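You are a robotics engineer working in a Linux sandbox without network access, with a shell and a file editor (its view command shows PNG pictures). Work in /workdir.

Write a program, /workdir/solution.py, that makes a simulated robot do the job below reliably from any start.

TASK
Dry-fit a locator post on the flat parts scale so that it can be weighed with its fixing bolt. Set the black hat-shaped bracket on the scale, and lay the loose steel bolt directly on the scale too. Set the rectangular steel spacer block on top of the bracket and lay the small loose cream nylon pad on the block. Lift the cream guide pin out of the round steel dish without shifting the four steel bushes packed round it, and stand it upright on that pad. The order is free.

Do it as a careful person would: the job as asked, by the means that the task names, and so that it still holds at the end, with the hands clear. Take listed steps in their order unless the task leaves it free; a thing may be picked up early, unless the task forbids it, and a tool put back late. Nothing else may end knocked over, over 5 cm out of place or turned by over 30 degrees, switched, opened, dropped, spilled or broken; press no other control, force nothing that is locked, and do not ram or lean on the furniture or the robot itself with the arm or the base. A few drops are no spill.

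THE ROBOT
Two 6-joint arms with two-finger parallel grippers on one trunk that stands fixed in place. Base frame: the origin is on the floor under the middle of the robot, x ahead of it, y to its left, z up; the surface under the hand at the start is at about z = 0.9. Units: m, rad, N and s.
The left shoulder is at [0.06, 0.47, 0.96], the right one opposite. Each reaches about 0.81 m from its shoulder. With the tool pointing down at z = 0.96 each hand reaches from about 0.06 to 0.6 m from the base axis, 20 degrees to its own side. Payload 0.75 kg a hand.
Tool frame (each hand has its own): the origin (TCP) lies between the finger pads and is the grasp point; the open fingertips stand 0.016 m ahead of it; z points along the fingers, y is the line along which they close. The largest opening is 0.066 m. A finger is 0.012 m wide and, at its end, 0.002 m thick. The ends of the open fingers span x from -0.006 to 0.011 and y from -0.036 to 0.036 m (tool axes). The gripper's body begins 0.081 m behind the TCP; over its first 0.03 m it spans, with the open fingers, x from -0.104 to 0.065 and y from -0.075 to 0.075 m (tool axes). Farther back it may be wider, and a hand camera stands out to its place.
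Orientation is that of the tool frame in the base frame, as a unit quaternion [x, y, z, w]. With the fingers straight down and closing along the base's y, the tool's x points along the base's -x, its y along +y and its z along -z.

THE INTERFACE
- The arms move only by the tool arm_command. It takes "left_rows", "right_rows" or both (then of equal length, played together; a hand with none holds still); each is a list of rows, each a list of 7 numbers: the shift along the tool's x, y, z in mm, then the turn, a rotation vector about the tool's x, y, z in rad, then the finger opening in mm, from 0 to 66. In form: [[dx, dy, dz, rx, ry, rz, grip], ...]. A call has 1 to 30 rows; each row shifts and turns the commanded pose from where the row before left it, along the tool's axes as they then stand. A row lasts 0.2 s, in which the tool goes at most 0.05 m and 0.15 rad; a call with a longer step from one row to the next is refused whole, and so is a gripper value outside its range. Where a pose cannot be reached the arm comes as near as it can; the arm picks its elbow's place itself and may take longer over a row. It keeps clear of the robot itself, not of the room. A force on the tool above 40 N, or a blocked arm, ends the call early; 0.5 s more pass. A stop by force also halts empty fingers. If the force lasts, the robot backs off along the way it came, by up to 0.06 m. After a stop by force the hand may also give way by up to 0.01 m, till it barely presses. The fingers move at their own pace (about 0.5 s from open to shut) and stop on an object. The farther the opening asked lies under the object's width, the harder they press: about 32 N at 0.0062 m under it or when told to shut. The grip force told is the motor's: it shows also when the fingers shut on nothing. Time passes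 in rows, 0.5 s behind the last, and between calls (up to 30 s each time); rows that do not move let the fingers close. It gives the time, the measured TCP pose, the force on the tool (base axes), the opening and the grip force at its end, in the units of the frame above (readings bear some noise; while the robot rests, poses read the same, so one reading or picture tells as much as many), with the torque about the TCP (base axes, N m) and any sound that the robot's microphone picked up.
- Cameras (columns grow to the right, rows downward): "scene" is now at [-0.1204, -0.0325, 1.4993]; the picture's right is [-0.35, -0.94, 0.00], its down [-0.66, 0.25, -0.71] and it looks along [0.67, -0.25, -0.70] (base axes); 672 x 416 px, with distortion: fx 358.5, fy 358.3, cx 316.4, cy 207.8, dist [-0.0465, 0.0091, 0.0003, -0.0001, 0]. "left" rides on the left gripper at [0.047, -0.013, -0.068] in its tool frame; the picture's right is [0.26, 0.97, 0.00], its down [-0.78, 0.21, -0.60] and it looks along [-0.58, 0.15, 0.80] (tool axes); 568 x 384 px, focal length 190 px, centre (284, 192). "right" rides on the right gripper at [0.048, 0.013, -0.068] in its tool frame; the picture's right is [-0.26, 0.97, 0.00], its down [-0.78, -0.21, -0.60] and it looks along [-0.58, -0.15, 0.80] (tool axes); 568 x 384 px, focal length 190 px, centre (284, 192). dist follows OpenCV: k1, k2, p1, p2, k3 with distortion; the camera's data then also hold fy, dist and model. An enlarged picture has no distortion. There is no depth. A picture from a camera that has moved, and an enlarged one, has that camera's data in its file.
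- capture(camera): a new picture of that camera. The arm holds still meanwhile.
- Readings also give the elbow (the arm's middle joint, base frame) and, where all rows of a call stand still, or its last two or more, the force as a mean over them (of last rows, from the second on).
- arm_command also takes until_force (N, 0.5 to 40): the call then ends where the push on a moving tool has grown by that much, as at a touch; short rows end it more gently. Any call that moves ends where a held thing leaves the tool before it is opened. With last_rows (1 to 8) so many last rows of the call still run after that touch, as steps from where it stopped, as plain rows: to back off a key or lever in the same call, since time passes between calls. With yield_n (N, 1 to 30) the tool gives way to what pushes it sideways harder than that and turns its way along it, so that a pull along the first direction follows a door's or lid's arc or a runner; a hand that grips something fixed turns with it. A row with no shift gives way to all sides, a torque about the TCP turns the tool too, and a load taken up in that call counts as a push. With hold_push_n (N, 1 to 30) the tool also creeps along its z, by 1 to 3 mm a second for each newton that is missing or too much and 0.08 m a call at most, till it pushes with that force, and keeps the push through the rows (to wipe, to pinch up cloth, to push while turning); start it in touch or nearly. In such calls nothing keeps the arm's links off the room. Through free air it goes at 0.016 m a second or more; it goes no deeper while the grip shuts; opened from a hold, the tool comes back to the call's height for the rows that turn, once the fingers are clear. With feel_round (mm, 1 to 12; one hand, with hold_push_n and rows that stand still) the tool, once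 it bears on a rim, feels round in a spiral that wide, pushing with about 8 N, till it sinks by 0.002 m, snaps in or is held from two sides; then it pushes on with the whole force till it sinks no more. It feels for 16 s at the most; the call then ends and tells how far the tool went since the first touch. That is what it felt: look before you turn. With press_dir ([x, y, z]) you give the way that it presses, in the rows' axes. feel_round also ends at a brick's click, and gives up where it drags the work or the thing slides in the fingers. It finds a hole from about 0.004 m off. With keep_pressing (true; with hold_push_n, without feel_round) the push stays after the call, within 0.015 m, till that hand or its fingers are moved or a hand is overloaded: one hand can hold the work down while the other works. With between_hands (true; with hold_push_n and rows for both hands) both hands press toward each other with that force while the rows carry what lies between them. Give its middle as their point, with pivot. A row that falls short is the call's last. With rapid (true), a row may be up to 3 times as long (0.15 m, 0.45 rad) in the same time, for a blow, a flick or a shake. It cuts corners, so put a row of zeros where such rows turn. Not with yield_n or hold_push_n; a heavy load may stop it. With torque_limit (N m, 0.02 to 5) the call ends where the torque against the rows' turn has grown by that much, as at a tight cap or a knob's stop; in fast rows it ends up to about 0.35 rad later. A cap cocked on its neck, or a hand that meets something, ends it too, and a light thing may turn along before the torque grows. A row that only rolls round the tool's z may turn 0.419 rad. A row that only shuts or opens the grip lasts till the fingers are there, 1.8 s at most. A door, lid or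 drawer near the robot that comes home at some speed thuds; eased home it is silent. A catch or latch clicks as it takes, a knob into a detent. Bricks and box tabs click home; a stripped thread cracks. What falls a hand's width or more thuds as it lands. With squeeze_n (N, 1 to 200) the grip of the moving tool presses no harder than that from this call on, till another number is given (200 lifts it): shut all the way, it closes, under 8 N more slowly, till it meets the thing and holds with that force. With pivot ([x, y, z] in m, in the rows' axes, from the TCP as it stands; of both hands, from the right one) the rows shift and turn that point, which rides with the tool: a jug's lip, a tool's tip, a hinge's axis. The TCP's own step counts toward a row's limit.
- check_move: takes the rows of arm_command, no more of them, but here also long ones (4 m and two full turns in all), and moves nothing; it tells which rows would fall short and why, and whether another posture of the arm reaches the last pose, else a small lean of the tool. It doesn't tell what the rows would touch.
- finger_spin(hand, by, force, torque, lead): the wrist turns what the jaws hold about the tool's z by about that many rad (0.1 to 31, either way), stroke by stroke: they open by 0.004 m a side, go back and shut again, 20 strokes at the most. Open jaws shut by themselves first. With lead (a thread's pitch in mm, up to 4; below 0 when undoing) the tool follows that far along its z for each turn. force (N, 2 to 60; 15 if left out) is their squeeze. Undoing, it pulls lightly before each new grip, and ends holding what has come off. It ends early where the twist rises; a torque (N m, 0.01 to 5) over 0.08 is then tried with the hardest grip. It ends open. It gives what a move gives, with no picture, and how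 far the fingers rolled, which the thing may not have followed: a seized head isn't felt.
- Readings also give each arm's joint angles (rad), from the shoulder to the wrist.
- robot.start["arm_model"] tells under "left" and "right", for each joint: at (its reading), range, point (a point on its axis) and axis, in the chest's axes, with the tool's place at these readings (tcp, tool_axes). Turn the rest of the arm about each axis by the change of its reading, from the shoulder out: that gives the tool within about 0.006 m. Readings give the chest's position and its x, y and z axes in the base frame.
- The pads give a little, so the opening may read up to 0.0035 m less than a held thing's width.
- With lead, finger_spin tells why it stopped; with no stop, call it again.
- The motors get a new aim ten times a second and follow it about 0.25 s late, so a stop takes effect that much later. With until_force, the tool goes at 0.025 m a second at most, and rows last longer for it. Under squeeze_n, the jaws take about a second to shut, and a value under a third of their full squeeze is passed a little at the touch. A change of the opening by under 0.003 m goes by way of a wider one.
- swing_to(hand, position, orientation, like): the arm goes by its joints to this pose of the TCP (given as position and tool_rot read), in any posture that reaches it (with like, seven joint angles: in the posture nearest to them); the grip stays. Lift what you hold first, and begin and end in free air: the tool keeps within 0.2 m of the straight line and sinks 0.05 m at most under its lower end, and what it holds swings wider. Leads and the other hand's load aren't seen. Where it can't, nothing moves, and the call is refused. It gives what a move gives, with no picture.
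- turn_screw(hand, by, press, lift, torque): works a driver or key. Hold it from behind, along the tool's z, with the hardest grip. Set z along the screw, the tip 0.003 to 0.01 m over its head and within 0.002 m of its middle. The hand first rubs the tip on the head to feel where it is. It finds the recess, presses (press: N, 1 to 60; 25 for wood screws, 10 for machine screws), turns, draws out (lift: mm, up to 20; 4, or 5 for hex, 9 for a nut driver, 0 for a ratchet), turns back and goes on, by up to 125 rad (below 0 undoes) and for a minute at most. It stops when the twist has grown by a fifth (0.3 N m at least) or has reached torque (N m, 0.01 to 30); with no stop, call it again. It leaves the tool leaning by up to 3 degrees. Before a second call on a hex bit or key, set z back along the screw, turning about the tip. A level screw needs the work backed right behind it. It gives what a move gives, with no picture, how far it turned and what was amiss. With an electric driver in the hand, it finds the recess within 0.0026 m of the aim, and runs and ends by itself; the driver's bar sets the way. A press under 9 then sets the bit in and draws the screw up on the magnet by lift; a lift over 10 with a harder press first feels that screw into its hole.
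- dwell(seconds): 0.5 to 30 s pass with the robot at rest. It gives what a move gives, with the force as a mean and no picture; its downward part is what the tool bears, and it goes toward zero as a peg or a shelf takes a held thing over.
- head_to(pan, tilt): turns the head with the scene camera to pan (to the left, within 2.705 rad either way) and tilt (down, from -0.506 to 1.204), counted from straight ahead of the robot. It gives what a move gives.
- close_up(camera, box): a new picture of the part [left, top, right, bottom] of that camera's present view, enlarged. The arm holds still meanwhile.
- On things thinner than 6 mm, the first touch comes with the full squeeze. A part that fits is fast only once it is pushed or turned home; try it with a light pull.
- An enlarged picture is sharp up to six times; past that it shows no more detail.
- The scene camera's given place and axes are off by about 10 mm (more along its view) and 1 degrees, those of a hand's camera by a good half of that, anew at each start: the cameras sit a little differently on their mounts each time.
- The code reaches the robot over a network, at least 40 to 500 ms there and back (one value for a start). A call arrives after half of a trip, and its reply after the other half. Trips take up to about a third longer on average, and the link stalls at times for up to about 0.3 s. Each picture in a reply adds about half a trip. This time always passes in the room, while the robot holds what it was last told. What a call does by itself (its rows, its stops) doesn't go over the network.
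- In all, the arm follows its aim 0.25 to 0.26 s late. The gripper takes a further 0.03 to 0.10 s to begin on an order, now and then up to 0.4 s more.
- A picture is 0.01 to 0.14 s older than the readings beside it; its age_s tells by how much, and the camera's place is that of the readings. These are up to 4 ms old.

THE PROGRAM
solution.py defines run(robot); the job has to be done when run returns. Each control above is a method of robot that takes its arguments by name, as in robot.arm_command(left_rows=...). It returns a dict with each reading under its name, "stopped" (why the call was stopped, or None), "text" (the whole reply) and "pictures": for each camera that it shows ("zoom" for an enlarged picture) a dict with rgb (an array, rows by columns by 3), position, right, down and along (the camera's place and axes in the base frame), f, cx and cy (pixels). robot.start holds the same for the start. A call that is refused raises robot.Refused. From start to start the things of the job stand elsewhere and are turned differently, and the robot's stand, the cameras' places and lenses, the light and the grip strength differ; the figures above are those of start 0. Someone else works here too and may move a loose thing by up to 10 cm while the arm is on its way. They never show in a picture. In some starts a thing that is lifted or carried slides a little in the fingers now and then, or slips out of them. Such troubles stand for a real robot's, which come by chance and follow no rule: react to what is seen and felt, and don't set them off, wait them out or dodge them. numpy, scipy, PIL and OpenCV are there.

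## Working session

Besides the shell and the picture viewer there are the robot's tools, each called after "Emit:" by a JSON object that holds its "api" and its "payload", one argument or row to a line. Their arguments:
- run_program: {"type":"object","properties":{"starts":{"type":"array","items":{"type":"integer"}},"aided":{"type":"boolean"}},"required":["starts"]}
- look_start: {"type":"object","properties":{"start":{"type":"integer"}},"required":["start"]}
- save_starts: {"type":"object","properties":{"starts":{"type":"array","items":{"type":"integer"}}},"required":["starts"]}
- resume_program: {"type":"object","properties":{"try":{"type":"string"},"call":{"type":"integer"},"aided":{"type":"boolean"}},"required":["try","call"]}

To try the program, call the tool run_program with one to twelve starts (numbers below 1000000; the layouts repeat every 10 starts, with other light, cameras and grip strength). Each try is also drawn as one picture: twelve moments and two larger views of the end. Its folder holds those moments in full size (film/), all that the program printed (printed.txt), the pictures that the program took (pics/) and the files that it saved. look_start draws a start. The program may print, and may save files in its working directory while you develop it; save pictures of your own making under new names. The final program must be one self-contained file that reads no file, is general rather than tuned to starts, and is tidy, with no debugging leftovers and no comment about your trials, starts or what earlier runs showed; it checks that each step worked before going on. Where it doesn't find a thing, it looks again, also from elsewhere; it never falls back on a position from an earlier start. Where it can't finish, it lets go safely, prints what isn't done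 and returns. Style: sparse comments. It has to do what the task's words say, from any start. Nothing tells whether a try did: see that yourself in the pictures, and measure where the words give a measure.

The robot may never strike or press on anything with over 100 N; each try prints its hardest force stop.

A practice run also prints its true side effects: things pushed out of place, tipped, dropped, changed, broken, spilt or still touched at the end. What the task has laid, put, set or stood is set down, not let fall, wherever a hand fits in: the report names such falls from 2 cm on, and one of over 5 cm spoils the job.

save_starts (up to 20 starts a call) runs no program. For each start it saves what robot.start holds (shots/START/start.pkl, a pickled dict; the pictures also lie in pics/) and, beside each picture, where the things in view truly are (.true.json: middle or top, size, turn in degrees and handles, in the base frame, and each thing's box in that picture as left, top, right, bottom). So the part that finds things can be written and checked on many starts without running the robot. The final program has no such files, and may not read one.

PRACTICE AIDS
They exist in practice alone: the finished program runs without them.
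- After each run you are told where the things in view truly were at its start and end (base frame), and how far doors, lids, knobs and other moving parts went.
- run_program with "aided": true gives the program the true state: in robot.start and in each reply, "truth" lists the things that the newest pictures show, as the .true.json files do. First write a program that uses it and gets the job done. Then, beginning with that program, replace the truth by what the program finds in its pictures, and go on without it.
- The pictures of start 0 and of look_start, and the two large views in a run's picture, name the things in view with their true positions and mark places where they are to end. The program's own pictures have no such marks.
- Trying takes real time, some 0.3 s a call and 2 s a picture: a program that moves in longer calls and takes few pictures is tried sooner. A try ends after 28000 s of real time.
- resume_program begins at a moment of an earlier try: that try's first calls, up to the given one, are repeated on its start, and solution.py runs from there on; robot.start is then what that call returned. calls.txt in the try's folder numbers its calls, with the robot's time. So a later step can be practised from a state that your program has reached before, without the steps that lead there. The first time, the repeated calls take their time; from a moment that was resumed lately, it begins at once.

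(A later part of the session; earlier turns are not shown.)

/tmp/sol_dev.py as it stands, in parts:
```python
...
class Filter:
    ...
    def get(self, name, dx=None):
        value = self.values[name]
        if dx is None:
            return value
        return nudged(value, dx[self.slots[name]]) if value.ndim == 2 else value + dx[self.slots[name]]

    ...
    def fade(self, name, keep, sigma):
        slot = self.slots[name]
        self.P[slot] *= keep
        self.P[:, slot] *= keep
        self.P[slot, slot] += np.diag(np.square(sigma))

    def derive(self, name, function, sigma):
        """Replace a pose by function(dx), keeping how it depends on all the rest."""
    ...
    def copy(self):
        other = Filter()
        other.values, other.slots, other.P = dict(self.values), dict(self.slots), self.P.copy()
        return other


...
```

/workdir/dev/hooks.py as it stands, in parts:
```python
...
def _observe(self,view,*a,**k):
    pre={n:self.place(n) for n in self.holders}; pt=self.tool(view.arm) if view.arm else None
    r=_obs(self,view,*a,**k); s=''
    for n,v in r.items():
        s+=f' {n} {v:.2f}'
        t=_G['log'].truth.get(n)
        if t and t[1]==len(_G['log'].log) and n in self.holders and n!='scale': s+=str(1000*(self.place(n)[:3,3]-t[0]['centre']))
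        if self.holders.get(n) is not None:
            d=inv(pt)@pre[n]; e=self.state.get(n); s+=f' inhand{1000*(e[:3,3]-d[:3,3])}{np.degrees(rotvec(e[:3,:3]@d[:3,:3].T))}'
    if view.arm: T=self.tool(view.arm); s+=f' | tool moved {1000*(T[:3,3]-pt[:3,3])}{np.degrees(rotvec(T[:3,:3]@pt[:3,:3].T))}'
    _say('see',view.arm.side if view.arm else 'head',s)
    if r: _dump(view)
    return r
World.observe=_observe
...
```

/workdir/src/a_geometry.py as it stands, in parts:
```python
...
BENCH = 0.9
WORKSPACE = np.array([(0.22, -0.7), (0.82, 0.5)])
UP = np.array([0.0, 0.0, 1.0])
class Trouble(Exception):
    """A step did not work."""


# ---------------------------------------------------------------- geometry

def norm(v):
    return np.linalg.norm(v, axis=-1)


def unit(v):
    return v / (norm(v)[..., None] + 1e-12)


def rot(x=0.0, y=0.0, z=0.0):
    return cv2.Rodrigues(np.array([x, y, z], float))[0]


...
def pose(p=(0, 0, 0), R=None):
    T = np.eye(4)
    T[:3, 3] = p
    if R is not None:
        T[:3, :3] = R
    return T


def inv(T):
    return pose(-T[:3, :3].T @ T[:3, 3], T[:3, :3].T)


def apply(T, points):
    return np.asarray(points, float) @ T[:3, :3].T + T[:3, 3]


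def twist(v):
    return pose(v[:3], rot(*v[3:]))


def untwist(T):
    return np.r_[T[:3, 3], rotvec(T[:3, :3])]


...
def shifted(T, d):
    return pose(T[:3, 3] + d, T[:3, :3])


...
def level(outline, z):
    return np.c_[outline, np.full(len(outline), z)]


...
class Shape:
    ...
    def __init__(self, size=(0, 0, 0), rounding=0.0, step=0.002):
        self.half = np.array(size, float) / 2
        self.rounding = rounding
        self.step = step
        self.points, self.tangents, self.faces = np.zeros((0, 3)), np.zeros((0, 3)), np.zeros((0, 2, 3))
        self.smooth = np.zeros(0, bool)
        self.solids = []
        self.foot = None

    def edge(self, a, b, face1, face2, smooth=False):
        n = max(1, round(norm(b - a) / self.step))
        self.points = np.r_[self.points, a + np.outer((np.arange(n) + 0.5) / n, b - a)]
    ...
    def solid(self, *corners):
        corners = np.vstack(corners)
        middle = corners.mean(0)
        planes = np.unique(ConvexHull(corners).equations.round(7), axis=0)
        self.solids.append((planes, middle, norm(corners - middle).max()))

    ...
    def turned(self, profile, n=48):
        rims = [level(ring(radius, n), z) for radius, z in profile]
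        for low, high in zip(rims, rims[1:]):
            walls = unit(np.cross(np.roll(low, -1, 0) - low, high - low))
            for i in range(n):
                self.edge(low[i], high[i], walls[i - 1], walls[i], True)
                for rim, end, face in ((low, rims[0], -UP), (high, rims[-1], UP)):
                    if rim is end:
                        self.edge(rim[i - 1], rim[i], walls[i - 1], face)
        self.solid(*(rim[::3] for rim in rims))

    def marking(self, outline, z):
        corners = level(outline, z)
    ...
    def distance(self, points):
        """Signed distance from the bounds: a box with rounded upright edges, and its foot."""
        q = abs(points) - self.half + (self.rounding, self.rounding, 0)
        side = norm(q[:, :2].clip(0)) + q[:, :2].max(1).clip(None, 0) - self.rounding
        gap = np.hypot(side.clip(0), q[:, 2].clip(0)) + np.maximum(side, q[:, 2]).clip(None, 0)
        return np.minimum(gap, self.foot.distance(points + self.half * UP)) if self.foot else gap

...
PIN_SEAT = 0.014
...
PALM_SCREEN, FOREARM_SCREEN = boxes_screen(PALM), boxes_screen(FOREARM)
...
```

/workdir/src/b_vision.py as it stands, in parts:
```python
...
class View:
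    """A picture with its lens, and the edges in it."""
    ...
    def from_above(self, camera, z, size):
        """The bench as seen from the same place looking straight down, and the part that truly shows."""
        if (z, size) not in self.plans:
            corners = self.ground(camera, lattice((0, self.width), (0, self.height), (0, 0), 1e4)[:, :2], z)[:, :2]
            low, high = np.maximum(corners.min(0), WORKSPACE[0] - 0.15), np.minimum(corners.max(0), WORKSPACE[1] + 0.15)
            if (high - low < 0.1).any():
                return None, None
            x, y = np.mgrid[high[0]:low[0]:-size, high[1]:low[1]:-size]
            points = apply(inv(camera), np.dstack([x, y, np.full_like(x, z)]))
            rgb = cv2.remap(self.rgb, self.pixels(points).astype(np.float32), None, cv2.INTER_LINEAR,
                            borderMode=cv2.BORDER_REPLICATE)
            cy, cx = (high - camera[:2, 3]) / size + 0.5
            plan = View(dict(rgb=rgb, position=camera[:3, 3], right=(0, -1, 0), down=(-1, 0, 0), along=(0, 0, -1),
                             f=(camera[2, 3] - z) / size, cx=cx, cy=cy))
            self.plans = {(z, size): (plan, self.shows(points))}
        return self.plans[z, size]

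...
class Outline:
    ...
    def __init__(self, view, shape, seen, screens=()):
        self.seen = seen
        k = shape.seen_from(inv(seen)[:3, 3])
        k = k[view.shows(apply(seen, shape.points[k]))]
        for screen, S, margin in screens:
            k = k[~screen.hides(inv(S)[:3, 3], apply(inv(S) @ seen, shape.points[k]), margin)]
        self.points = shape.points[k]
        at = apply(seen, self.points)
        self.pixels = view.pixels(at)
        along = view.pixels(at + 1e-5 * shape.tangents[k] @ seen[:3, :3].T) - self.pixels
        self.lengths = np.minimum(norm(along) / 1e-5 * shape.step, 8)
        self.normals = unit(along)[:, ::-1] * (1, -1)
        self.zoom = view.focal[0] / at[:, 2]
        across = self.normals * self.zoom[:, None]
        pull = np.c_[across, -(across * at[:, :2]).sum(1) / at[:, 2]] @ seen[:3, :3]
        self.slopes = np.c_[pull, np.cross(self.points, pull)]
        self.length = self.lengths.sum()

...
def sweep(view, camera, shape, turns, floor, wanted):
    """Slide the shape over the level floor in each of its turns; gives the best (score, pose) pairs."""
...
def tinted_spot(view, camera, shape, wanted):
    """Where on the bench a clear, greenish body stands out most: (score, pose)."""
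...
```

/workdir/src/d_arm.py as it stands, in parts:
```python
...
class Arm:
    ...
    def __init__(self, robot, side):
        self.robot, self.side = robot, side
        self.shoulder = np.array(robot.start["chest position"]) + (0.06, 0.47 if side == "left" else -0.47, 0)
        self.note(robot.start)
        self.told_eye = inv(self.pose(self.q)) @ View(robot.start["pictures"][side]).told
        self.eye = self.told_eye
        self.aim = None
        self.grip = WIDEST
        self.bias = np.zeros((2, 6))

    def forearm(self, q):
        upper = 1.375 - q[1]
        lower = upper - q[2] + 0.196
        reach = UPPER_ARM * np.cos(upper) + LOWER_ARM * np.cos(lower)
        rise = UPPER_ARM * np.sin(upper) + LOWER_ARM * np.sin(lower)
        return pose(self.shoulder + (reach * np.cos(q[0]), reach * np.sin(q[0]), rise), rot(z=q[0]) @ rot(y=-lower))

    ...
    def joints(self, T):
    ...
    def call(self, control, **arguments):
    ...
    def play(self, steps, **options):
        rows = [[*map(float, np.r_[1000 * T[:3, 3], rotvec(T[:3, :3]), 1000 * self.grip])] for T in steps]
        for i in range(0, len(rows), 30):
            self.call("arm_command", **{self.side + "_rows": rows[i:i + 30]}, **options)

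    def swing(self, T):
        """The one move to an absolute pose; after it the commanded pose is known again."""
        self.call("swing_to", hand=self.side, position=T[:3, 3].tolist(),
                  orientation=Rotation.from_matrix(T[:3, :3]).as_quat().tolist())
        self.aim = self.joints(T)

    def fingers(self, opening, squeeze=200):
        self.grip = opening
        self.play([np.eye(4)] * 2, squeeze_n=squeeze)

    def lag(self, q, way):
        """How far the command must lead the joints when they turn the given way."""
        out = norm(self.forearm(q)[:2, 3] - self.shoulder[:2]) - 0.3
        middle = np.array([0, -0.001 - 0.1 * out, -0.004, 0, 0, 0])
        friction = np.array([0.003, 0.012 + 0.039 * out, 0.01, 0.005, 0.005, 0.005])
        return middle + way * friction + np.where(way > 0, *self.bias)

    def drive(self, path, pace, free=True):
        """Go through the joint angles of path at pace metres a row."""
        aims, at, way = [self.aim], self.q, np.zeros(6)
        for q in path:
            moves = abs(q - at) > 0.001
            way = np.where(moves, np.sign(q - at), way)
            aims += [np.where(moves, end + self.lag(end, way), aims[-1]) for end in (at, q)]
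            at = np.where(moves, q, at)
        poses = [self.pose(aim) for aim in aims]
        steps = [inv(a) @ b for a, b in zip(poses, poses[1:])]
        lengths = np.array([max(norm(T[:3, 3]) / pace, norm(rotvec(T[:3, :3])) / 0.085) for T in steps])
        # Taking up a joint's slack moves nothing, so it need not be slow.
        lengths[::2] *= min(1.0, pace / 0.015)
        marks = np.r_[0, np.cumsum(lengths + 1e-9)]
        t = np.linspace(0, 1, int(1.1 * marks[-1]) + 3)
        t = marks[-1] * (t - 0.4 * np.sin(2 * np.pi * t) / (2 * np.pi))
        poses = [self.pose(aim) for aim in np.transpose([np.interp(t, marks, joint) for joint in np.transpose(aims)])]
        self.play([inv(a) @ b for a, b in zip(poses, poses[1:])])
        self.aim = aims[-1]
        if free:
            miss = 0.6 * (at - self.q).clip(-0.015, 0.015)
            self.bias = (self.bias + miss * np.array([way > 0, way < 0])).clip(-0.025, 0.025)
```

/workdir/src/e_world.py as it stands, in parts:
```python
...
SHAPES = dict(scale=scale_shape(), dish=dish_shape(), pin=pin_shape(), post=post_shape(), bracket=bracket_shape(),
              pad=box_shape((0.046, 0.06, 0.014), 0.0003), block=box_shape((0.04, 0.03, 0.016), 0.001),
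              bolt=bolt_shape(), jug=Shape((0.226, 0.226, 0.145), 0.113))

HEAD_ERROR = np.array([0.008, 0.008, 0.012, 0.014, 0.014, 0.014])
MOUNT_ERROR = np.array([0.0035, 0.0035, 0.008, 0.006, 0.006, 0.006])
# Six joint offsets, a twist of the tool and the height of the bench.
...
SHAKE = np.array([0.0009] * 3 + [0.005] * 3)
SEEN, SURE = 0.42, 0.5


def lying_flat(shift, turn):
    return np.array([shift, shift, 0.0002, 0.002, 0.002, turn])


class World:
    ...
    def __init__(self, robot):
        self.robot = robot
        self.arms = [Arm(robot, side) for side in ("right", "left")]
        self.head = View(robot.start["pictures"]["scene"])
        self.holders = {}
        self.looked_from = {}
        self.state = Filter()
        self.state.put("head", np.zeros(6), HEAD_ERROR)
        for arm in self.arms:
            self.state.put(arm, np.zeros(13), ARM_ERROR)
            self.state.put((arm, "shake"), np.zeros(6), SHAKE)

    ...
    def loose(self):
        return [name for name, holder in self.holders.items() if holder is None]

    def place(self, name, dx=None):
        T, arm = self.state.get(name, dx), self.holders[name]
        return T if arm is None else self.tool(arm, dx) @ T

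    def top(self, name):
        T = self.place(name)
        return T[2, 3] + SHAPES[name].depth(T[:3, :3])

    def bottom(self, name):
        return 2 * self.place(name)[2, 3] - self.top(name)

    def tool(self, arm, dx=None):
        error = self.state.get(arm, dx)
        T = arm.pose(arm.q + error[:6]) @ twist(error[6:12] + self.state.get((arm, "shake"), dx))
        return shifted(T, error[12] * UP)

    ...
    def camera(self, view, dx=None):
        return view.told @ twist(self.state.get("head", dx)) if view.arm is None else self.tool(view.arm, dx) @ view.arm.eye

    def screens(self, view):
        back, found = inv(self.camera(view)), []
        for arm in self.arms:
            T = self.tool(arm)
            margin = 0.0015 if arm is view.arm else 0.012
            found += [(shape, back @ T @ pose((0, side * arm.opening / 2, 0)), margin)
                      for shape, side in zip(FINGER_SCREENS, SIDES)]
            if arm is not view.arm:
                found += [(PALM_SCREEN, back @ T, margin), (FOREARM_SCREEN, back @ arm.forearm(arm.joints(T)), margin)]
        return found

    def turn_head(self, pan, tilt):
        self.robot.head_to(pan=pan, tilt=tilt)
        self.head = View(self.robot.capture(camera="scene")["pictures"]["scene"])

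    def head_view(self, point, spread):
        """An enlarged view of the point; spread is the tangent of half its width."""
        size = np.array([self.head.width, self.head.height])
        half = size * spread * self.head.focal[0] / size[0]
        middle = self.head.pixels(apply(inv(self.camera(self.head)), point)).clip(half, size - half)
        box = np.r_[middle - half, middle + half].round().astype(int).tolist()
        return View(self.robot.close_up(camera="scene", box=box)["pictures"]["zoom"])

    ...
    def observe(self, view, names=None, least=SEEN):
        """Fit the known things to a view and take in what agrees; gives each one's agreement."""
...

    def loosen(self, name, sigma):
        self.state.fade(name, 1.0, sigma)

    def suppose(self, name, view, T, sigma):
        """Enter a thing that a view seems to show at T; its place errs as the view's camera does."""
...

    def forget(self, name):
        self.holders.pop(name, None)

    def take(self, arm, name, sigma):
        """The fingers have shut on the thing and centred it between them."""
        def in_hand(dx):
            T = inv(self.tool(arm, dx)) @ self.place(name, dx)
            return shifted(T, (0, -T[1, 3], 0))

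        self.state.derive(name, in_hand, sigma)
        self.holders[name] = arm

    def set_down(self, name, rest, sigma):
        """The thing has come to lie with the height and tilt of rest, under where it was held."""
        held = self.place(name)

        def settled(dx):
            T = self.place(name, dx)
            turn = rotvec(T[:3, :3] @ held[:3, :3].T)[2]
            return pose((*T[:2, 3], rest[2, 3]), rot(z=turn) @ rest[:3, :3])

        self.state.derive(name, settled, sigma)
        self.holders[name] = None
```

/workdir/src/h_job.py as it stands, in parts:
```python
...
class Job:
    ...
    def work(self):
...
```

```bash
cd /workdir; cp -r src src_v1; python3 - <<'EOF'
import re
def sub(path, a, b):
    s=open(path).read(); assert s.count(a)==1,(path,a,s.count(a)); open(path,'w').write(s.replace(a,b))
A='src/a_geometry.py'
sub(A,'''    """A step did not work."""
''','''    """A step did not work."""


class Shifted(Trouble):
    """A thing was seen to have moved, so the step must be planned anew."""
''')
sub(A,'''        self.foot = None

''','''        self.foot = None
        self.round = False

''')
sub(A,'''        self.solid(*(rim[::3] for rim in rims))
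''','''        self.solid(*(rim[::3] for rim in rims))
        self.round = True
''')
B='src/b_vision.py'
sub(B,'''np.c_[pull, np.cross(self.points, pull)]''','''np.c_[pull, np.cross(self.points, pull) * (1, 1, not shape.round)]''')
sub(B,'''            low, high = np.maximum(corners.min(0), WORKSPACE[0] - 0.15), np.minimum(corners.max(0), WORKSPACE[1] + 0.15)
''','''            low = np.maximum(corners.min(0), WORKSPACE[0] - 0.15)
            high = np.minimum(corners.max(0), WORKSPACE[1] + 0.15)
''')

D='src/d_arm.py'
s=open(D).read()
s=s[:s.index('    def swing(self, T):')]+'''    def swing(self, T):
        """The one move to an absolute pose; after it the commanded pose is known."""
        self.call("swing_to", hand=self.side, position=T[:3, 3].tolist(),
                  orientation=Rotation.from_matrix(T[:3, :3]).as_quat().tolist())
        self.aim = self.joints(T)

    def back_off(self):
        """After a stop: rise from wherever the command was left, and learn it again."""
        up = pose(0.01 * self.pose(self.q)[2, :3])
        self.play([up] * 5)
        self.swing(shifted(self.pose(self.q), 0.01 * UP))
        self.bias[:] = 0

    def fingers(self, opening, squeeze=200):
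        self.grip = opening
        self.play([np.eye(4)] * 2, squeeze_n=squeeze)

    def lag(self, q, way):
        """How far the command must lead the joints to turn them the given way, or to rest them (0)."""
        out = norm(self.forearm(q)[:2, 3] - self.shoulder[:2]) - 0.3
        sag = np.array([0, -0.0165 - 0.077 * out - 0.004 * self.load, 0.001, 0, -0.004, 0])
        friction = np.array([0.0027, 0.0185 + 0.018 * out, 0.006, 0.004, 0.004, 0.004])
        return sag + way * friction + self.bias[0] + way * self.bias[1]

    def drive(self, path, paces, free=True):
        """Go through the joint angles of path at the paces, in metres a row. Free moves teach the lag."""
        aims, at, way = [self.aim], self.q, np.zeros(6)
        for q in path:
            moves = abs(q - at) > 0.001
            way = np.where(moves, np.sign(q - at), way)
            aims += [np.where(moves, end + self.lag(end, way), aims[-1]) for end in (at, q)]
            at = np.where(moves, q, at)
        paces = np.repeat(paces, 2)
        # Taking up a joint's slack moves nothing, so it need not be slow.
        paces[::2] = paces[::2].clip(0.012)
        moves = np.array([untwist(step) for step in self.steps(aims)])
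        rows = np.maximum(norm(moves[:, :3]) / paces, norm(moves[:, 3:]) / (5 * paces).clip(0, 0.085))
        marks = np.r_[0, np.cumsum(rows + 1e-9)]
        t = np.linspace(0, 1, int(1.1 * marks[-1]) + 3)
        t = marks[-1] * (t - 0.4 * np.sin(2 * np.pi * t) / (2 * np.pi))
        aims = np.transpose([np.interp(t, marks, joint) for joint in np.transpose(aims)])
        # Joints left under strain would creep on.
        rest = np.where(way == 0, self.aim, at + self.lag(at, 0))
        self.play(self.steps([*aims, aims[-1], aims[-1], rest]))
        self.aim = rest
        if free:
            miss = abs(way) * (at - self.q).clip(-0.012, 0.012)
            self.bias = (self.bias + (0.5 * miss, 0.15 * way * miss)).clip(-0.02, 0.02)

    def steps(self, aims):
        poses = [self.pose(aim) for aim in aims]
        return [inv(a) @ b for a, b in zip(poses, poses[1:])]
'''
s=s.replace('''        self.bias = np.zeros((2, 6))
''','''        self.load = 0.0
        self.bias = np.zeros((2, 6))
''')
open(D,'w').write(s)

E='src/e_world.py'
sub(E,'''SEEN, SURE = 0.42, 0.5


def lying_flat(shift, turn):
    return np.array([shift, shift, 0.0002, 0.002, 0.002, turn])
''','''# Shares of an outline that agree with a picture.
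SEEN, SURE, CLEAR = 0.42, 0.5, 0.72


def lying_flat(shift, turn):
    return np.array([shift, shift, 0.0002, 0.002, 0.002, turn])


def anyhow(shift, turn):
    return np.repeat([shift, turn], 3)


def sliding(shift, turn):
    return np.array([shift, 0.0003, shift, turn / 6, turn, turn / 6])
''')
sub(E,'''        return view.told @ twist(self.state.get("head", dx)) if view.arm is None else self.tool(view.arm, dx) @ view.arm.eye
''','''        if view.arm:
            return self.tool(view.arm, dx) @ view.arm.eye
        return view.told @ twist(self.state.get("head", dx))
''')
sub(E,'''                found += [(PALM_SCREEN, back @ T, margin), (FOREARM_SCREEN, back @ arm.forearm(arm.joints(T)), margin)]
''','''                found += [(PALM_SCREEN, back @ T, margin), (FOREARM_SCREEN, back @ arm.forearm(arm.q), 0.025)]
''')
sub(E,'''        self.robot.head_to(pan=pan, tilt=tilt)
        self.head = View(self.robot.capture(camera="scene")["pictures"]["scene"])
''','''        if self.head_pose != (pan, tilt):
            self.robot.head_to(pan=pan, tilt=tilt)
            self.head_pose = (pan, tilt)
            self.head = View(self.robot.capture(camera="scene")["pictures"]["scene"])
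            self.state.fade("head", 1.0, HEAD_ERROR / 4)
''')
sub(E,'''        self.holders = {}
''','''        self.head_pose = None
        self.holders = {}
''')
sub(E,'''    def loosen(self, name, sigma):
''','''    def track(self, view, names):
        """Observe. A named thing that agrees poorly may have moved, so it is also sought farther off."""
        for name in names:
            self.loosen(name, sliding(0.002, 0.05) if self.holders[name] else lying_flat(0.001, 0.015))
        before = self.state.copy()
        agreement = self.observe(view)
        for name in names:
            for sigma in [sliding(0.008, 0.3)] if self.holders[name] else [lying_flat(0.015, 0.25), anyhow(0.006, 0.2)]:
                if agreement.get(name, 1) < CLEAR:
                    kept, self.state = self.state, before.copy()
                    self.loosen(name, sigma)
                    loosened = self.state.copy()
                    other = self.observe(view)
                    if other.get(name, 0) > max(agreement[name] + 0.18, SURE):
                        agreement, before = other, loosened
                    else:
                        self.state = kept
        return agreement

    def loosen(self, name, sigma):
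''')
sub(E,'''    def forget(self, name):
        self.holders.pop(name, None)
''','''    def forget(self, name):
        arm = self.holders.pop(name, None)
        if arm:
            arm.load = 0.0
''')
sub(E,'''        self.holders[name] = arm

''','''        self.holders[name], arm.load = arm, WEIGHTS[name]

''')
sub(E,'''        self.state.derive(name, settled, sigma)
        self.holders[name] = None
''','''        self.state.derive(name, settled, sigma)
        self.forget(name)
        self.holders[name] = None
''')
sub(E,'''
HEAD_ERROR =''','''WEIGHTS = dict(bracket=0.9, bolt=0.4, block=1.5, pad=0.4, pin=1.2)

HEAD_ERROR =''')
EOF
cat > src/f_search.py <<'EOF'
# ---------------------------------------------------------------- finding things

PARTS = ("bracket", "bolt", "block", "pad", "pin")
QUARTER = np.pi / 2
# The ways a thing can rest, the usual one first, each with the turn after which it looks the same.
RESTS = dict(scale=[(rot(), 2 * np.pi)], dish=[(rot(), QUARTER)], post=[(rot(), 0)],
             bracket=[(rot(), np.pi), (rot(x=np.pi), np.pi), (rot(x=QUARTER), 2 * np.pi)],
             block=[(rot(), np.pi), (rot(x=QUARTER), np.pi), (rot(y=QUARTER), np.pi)],
             pad=[(rot(), np.pi), (rot(x=QUARTER), np.pi), (rot(y=QUARTER), np.pi)],
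             bolt=[(rot(), 2 * np.pi)],
             pin=[(rot(), 0), (rot(y=QUARTER), 2 * np.pi)])
TILES = ((0.5, -0.18), (0.49, 0.14), (0.49, -0.45))
WIDE, CLOSE = 0.42, 0.15


class Search:
    """Finds things in the pictures and enters them into the world."""

    def __init__(self, world):
        self.world = world

    def tiles(self):
        return [self.world.head_view((x, y, BENCH), WIDE) for x, y in TILES]

    def vacant(self, floor, support=None):
        """Tells for points whether a thing could lie there on that level."""
        world = self.world

        def aside(name, points):
            return SHAPES[name].distance(apply(inv(world.place(name)), points) * (1, 1, 0))

        def test(points):
            free = ((points[:, :2] > WORKSPACE[0]) & (points[:, :2] < WORKSPACE[1])).all(1)
            for name in world.loose():
                if name != "jug" and world.top(name) > floor + 0.005 > world.bottom(name):
                    free &= aside(name, points) > 0.003
            return free & (aside(support, points) < 0.02) if support else free

        return test

    def hits(self, name, views, rests, supports):
        world, shape, found = self.world, SHAPES[name], []
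        step = min(0.17, 0.009 / norm(shape.half))
        for view, support, (R, period) in itertools.product(views, supports, rests):
            floor = world.top(support) if support else BENCH
            turns = [rot(z=a) @ R for a in np.arange(0, period + 1e-6, step)]
            wanted = self.vacant(floor, support)
            found += [(*hit, view) for hit in sweep(view, world.camera(view), shape, turns, floor, wanted)]
        return [(view, T) for _, T, view in sorted(found, key=lambda hit: -hit[0])]

    def guesses(self, name, views):
        """Views, poses at which they may show the thing and how loosely, the likeliest first."""
        world, flat = self.world, lying_flat(0.005, 0.1)
        if name == "pin" and "dish" in world:
            T = shifted(world.place("dish"), (PIN_SEAT + SHAPES["pin"].half[2] - SHAPES["dish"].half[2]) * UP)
            view = max(views, key=lambda view: unit(apply(inv(world.camera(view)), T[:3, 3]))[2])
            yield view, T, (0.002, 0.002, 0.0005, 0.003, 0.003, 0)
        usual = []
        for some in (views[:1], views[1:]):
            for view, T in self.hits(name, some, RESTS[name][:1], [None])[:3]:
                usual.append((view, T))
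                yield view, T, flat
        if name in PARTS:
            supports = [None] + [other for other in world.loose() if other not in ("post", "jug", "bolt", "pin")]
            hits = self.hits(name, views, RESTS[name], supports)[:6]
            for sigma, (view, T) in itertools.product((flat, anyhow(0.008, 0.25)), hits):
                yield view, T, sigma

    def find(self, name, views):
        world = self.world
        before, best = world.state, (SURE, None)
        for view, T, sigma in self.guesses(name, views):
            world.state = before.copy()
            world.suppose(name, view, T, sigma)
            # A thing that is free to tilt fits stray edges more easily.
            agreement = self.confirm(name, view) - 0.3 * sigma[3]
            if agreement > best[0]:
                best = (agreement, world.state)
            world.state = before
            world.forget(name)
            if agreement > CLEAR:
                break
        if best[1]:
            world.state, world.holders[name] = best[1], None

    def confirm(self, name, view):
        world = self.world
        if world.observe(view, [name], 0.35).get(name, 0) < 0.35:
            return 0.0
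        if view.arm is None and norm(SHAPES[name].half) < 0.1:
            view = world.head_view(world.place(name)[:3, 3], CLOSE)
        world.loosen(name, lying_flat(0.001, 0.02))
        return world.observe(view, [name]).get(name, 0)

    def verify(self, name):
        """Forget the thing unless the head sees it at or near its place."""
        world = self.world
        view = world.head_view(world.place(name)[:3, 3], max(CLOSE, 2 * norm(SHAPES[name].half)))
        if world.track(view, [name]).get(name, 1) < SEEN:
            world.forget(name)

    def jug(self, view):
        world = self.world

        def wanted(points):
            return norm(points[:, :2] - world.place("scale")[:2, 3]) > 0.25

        score, T = tinted_spot(view, world.camera(view), SHAPES["jug"], wanted)
        if score > 0.009:
            world.suppose("jug", view, T, np.zeros(6))


EOF
sed -i 's/^        usual = \[\]$//; /usual.append/d' src/f_search.py; python3 - <<'EOF'
s=open('/workdir/src/f_search.py').read().replace('''0.003, 0.003, 0)

        for some''','''0.003, 0.003, 0)
        for some'''); open('/workdir/src/f_search.py','w').write(s)
EOF
```

```text
(no output)
```

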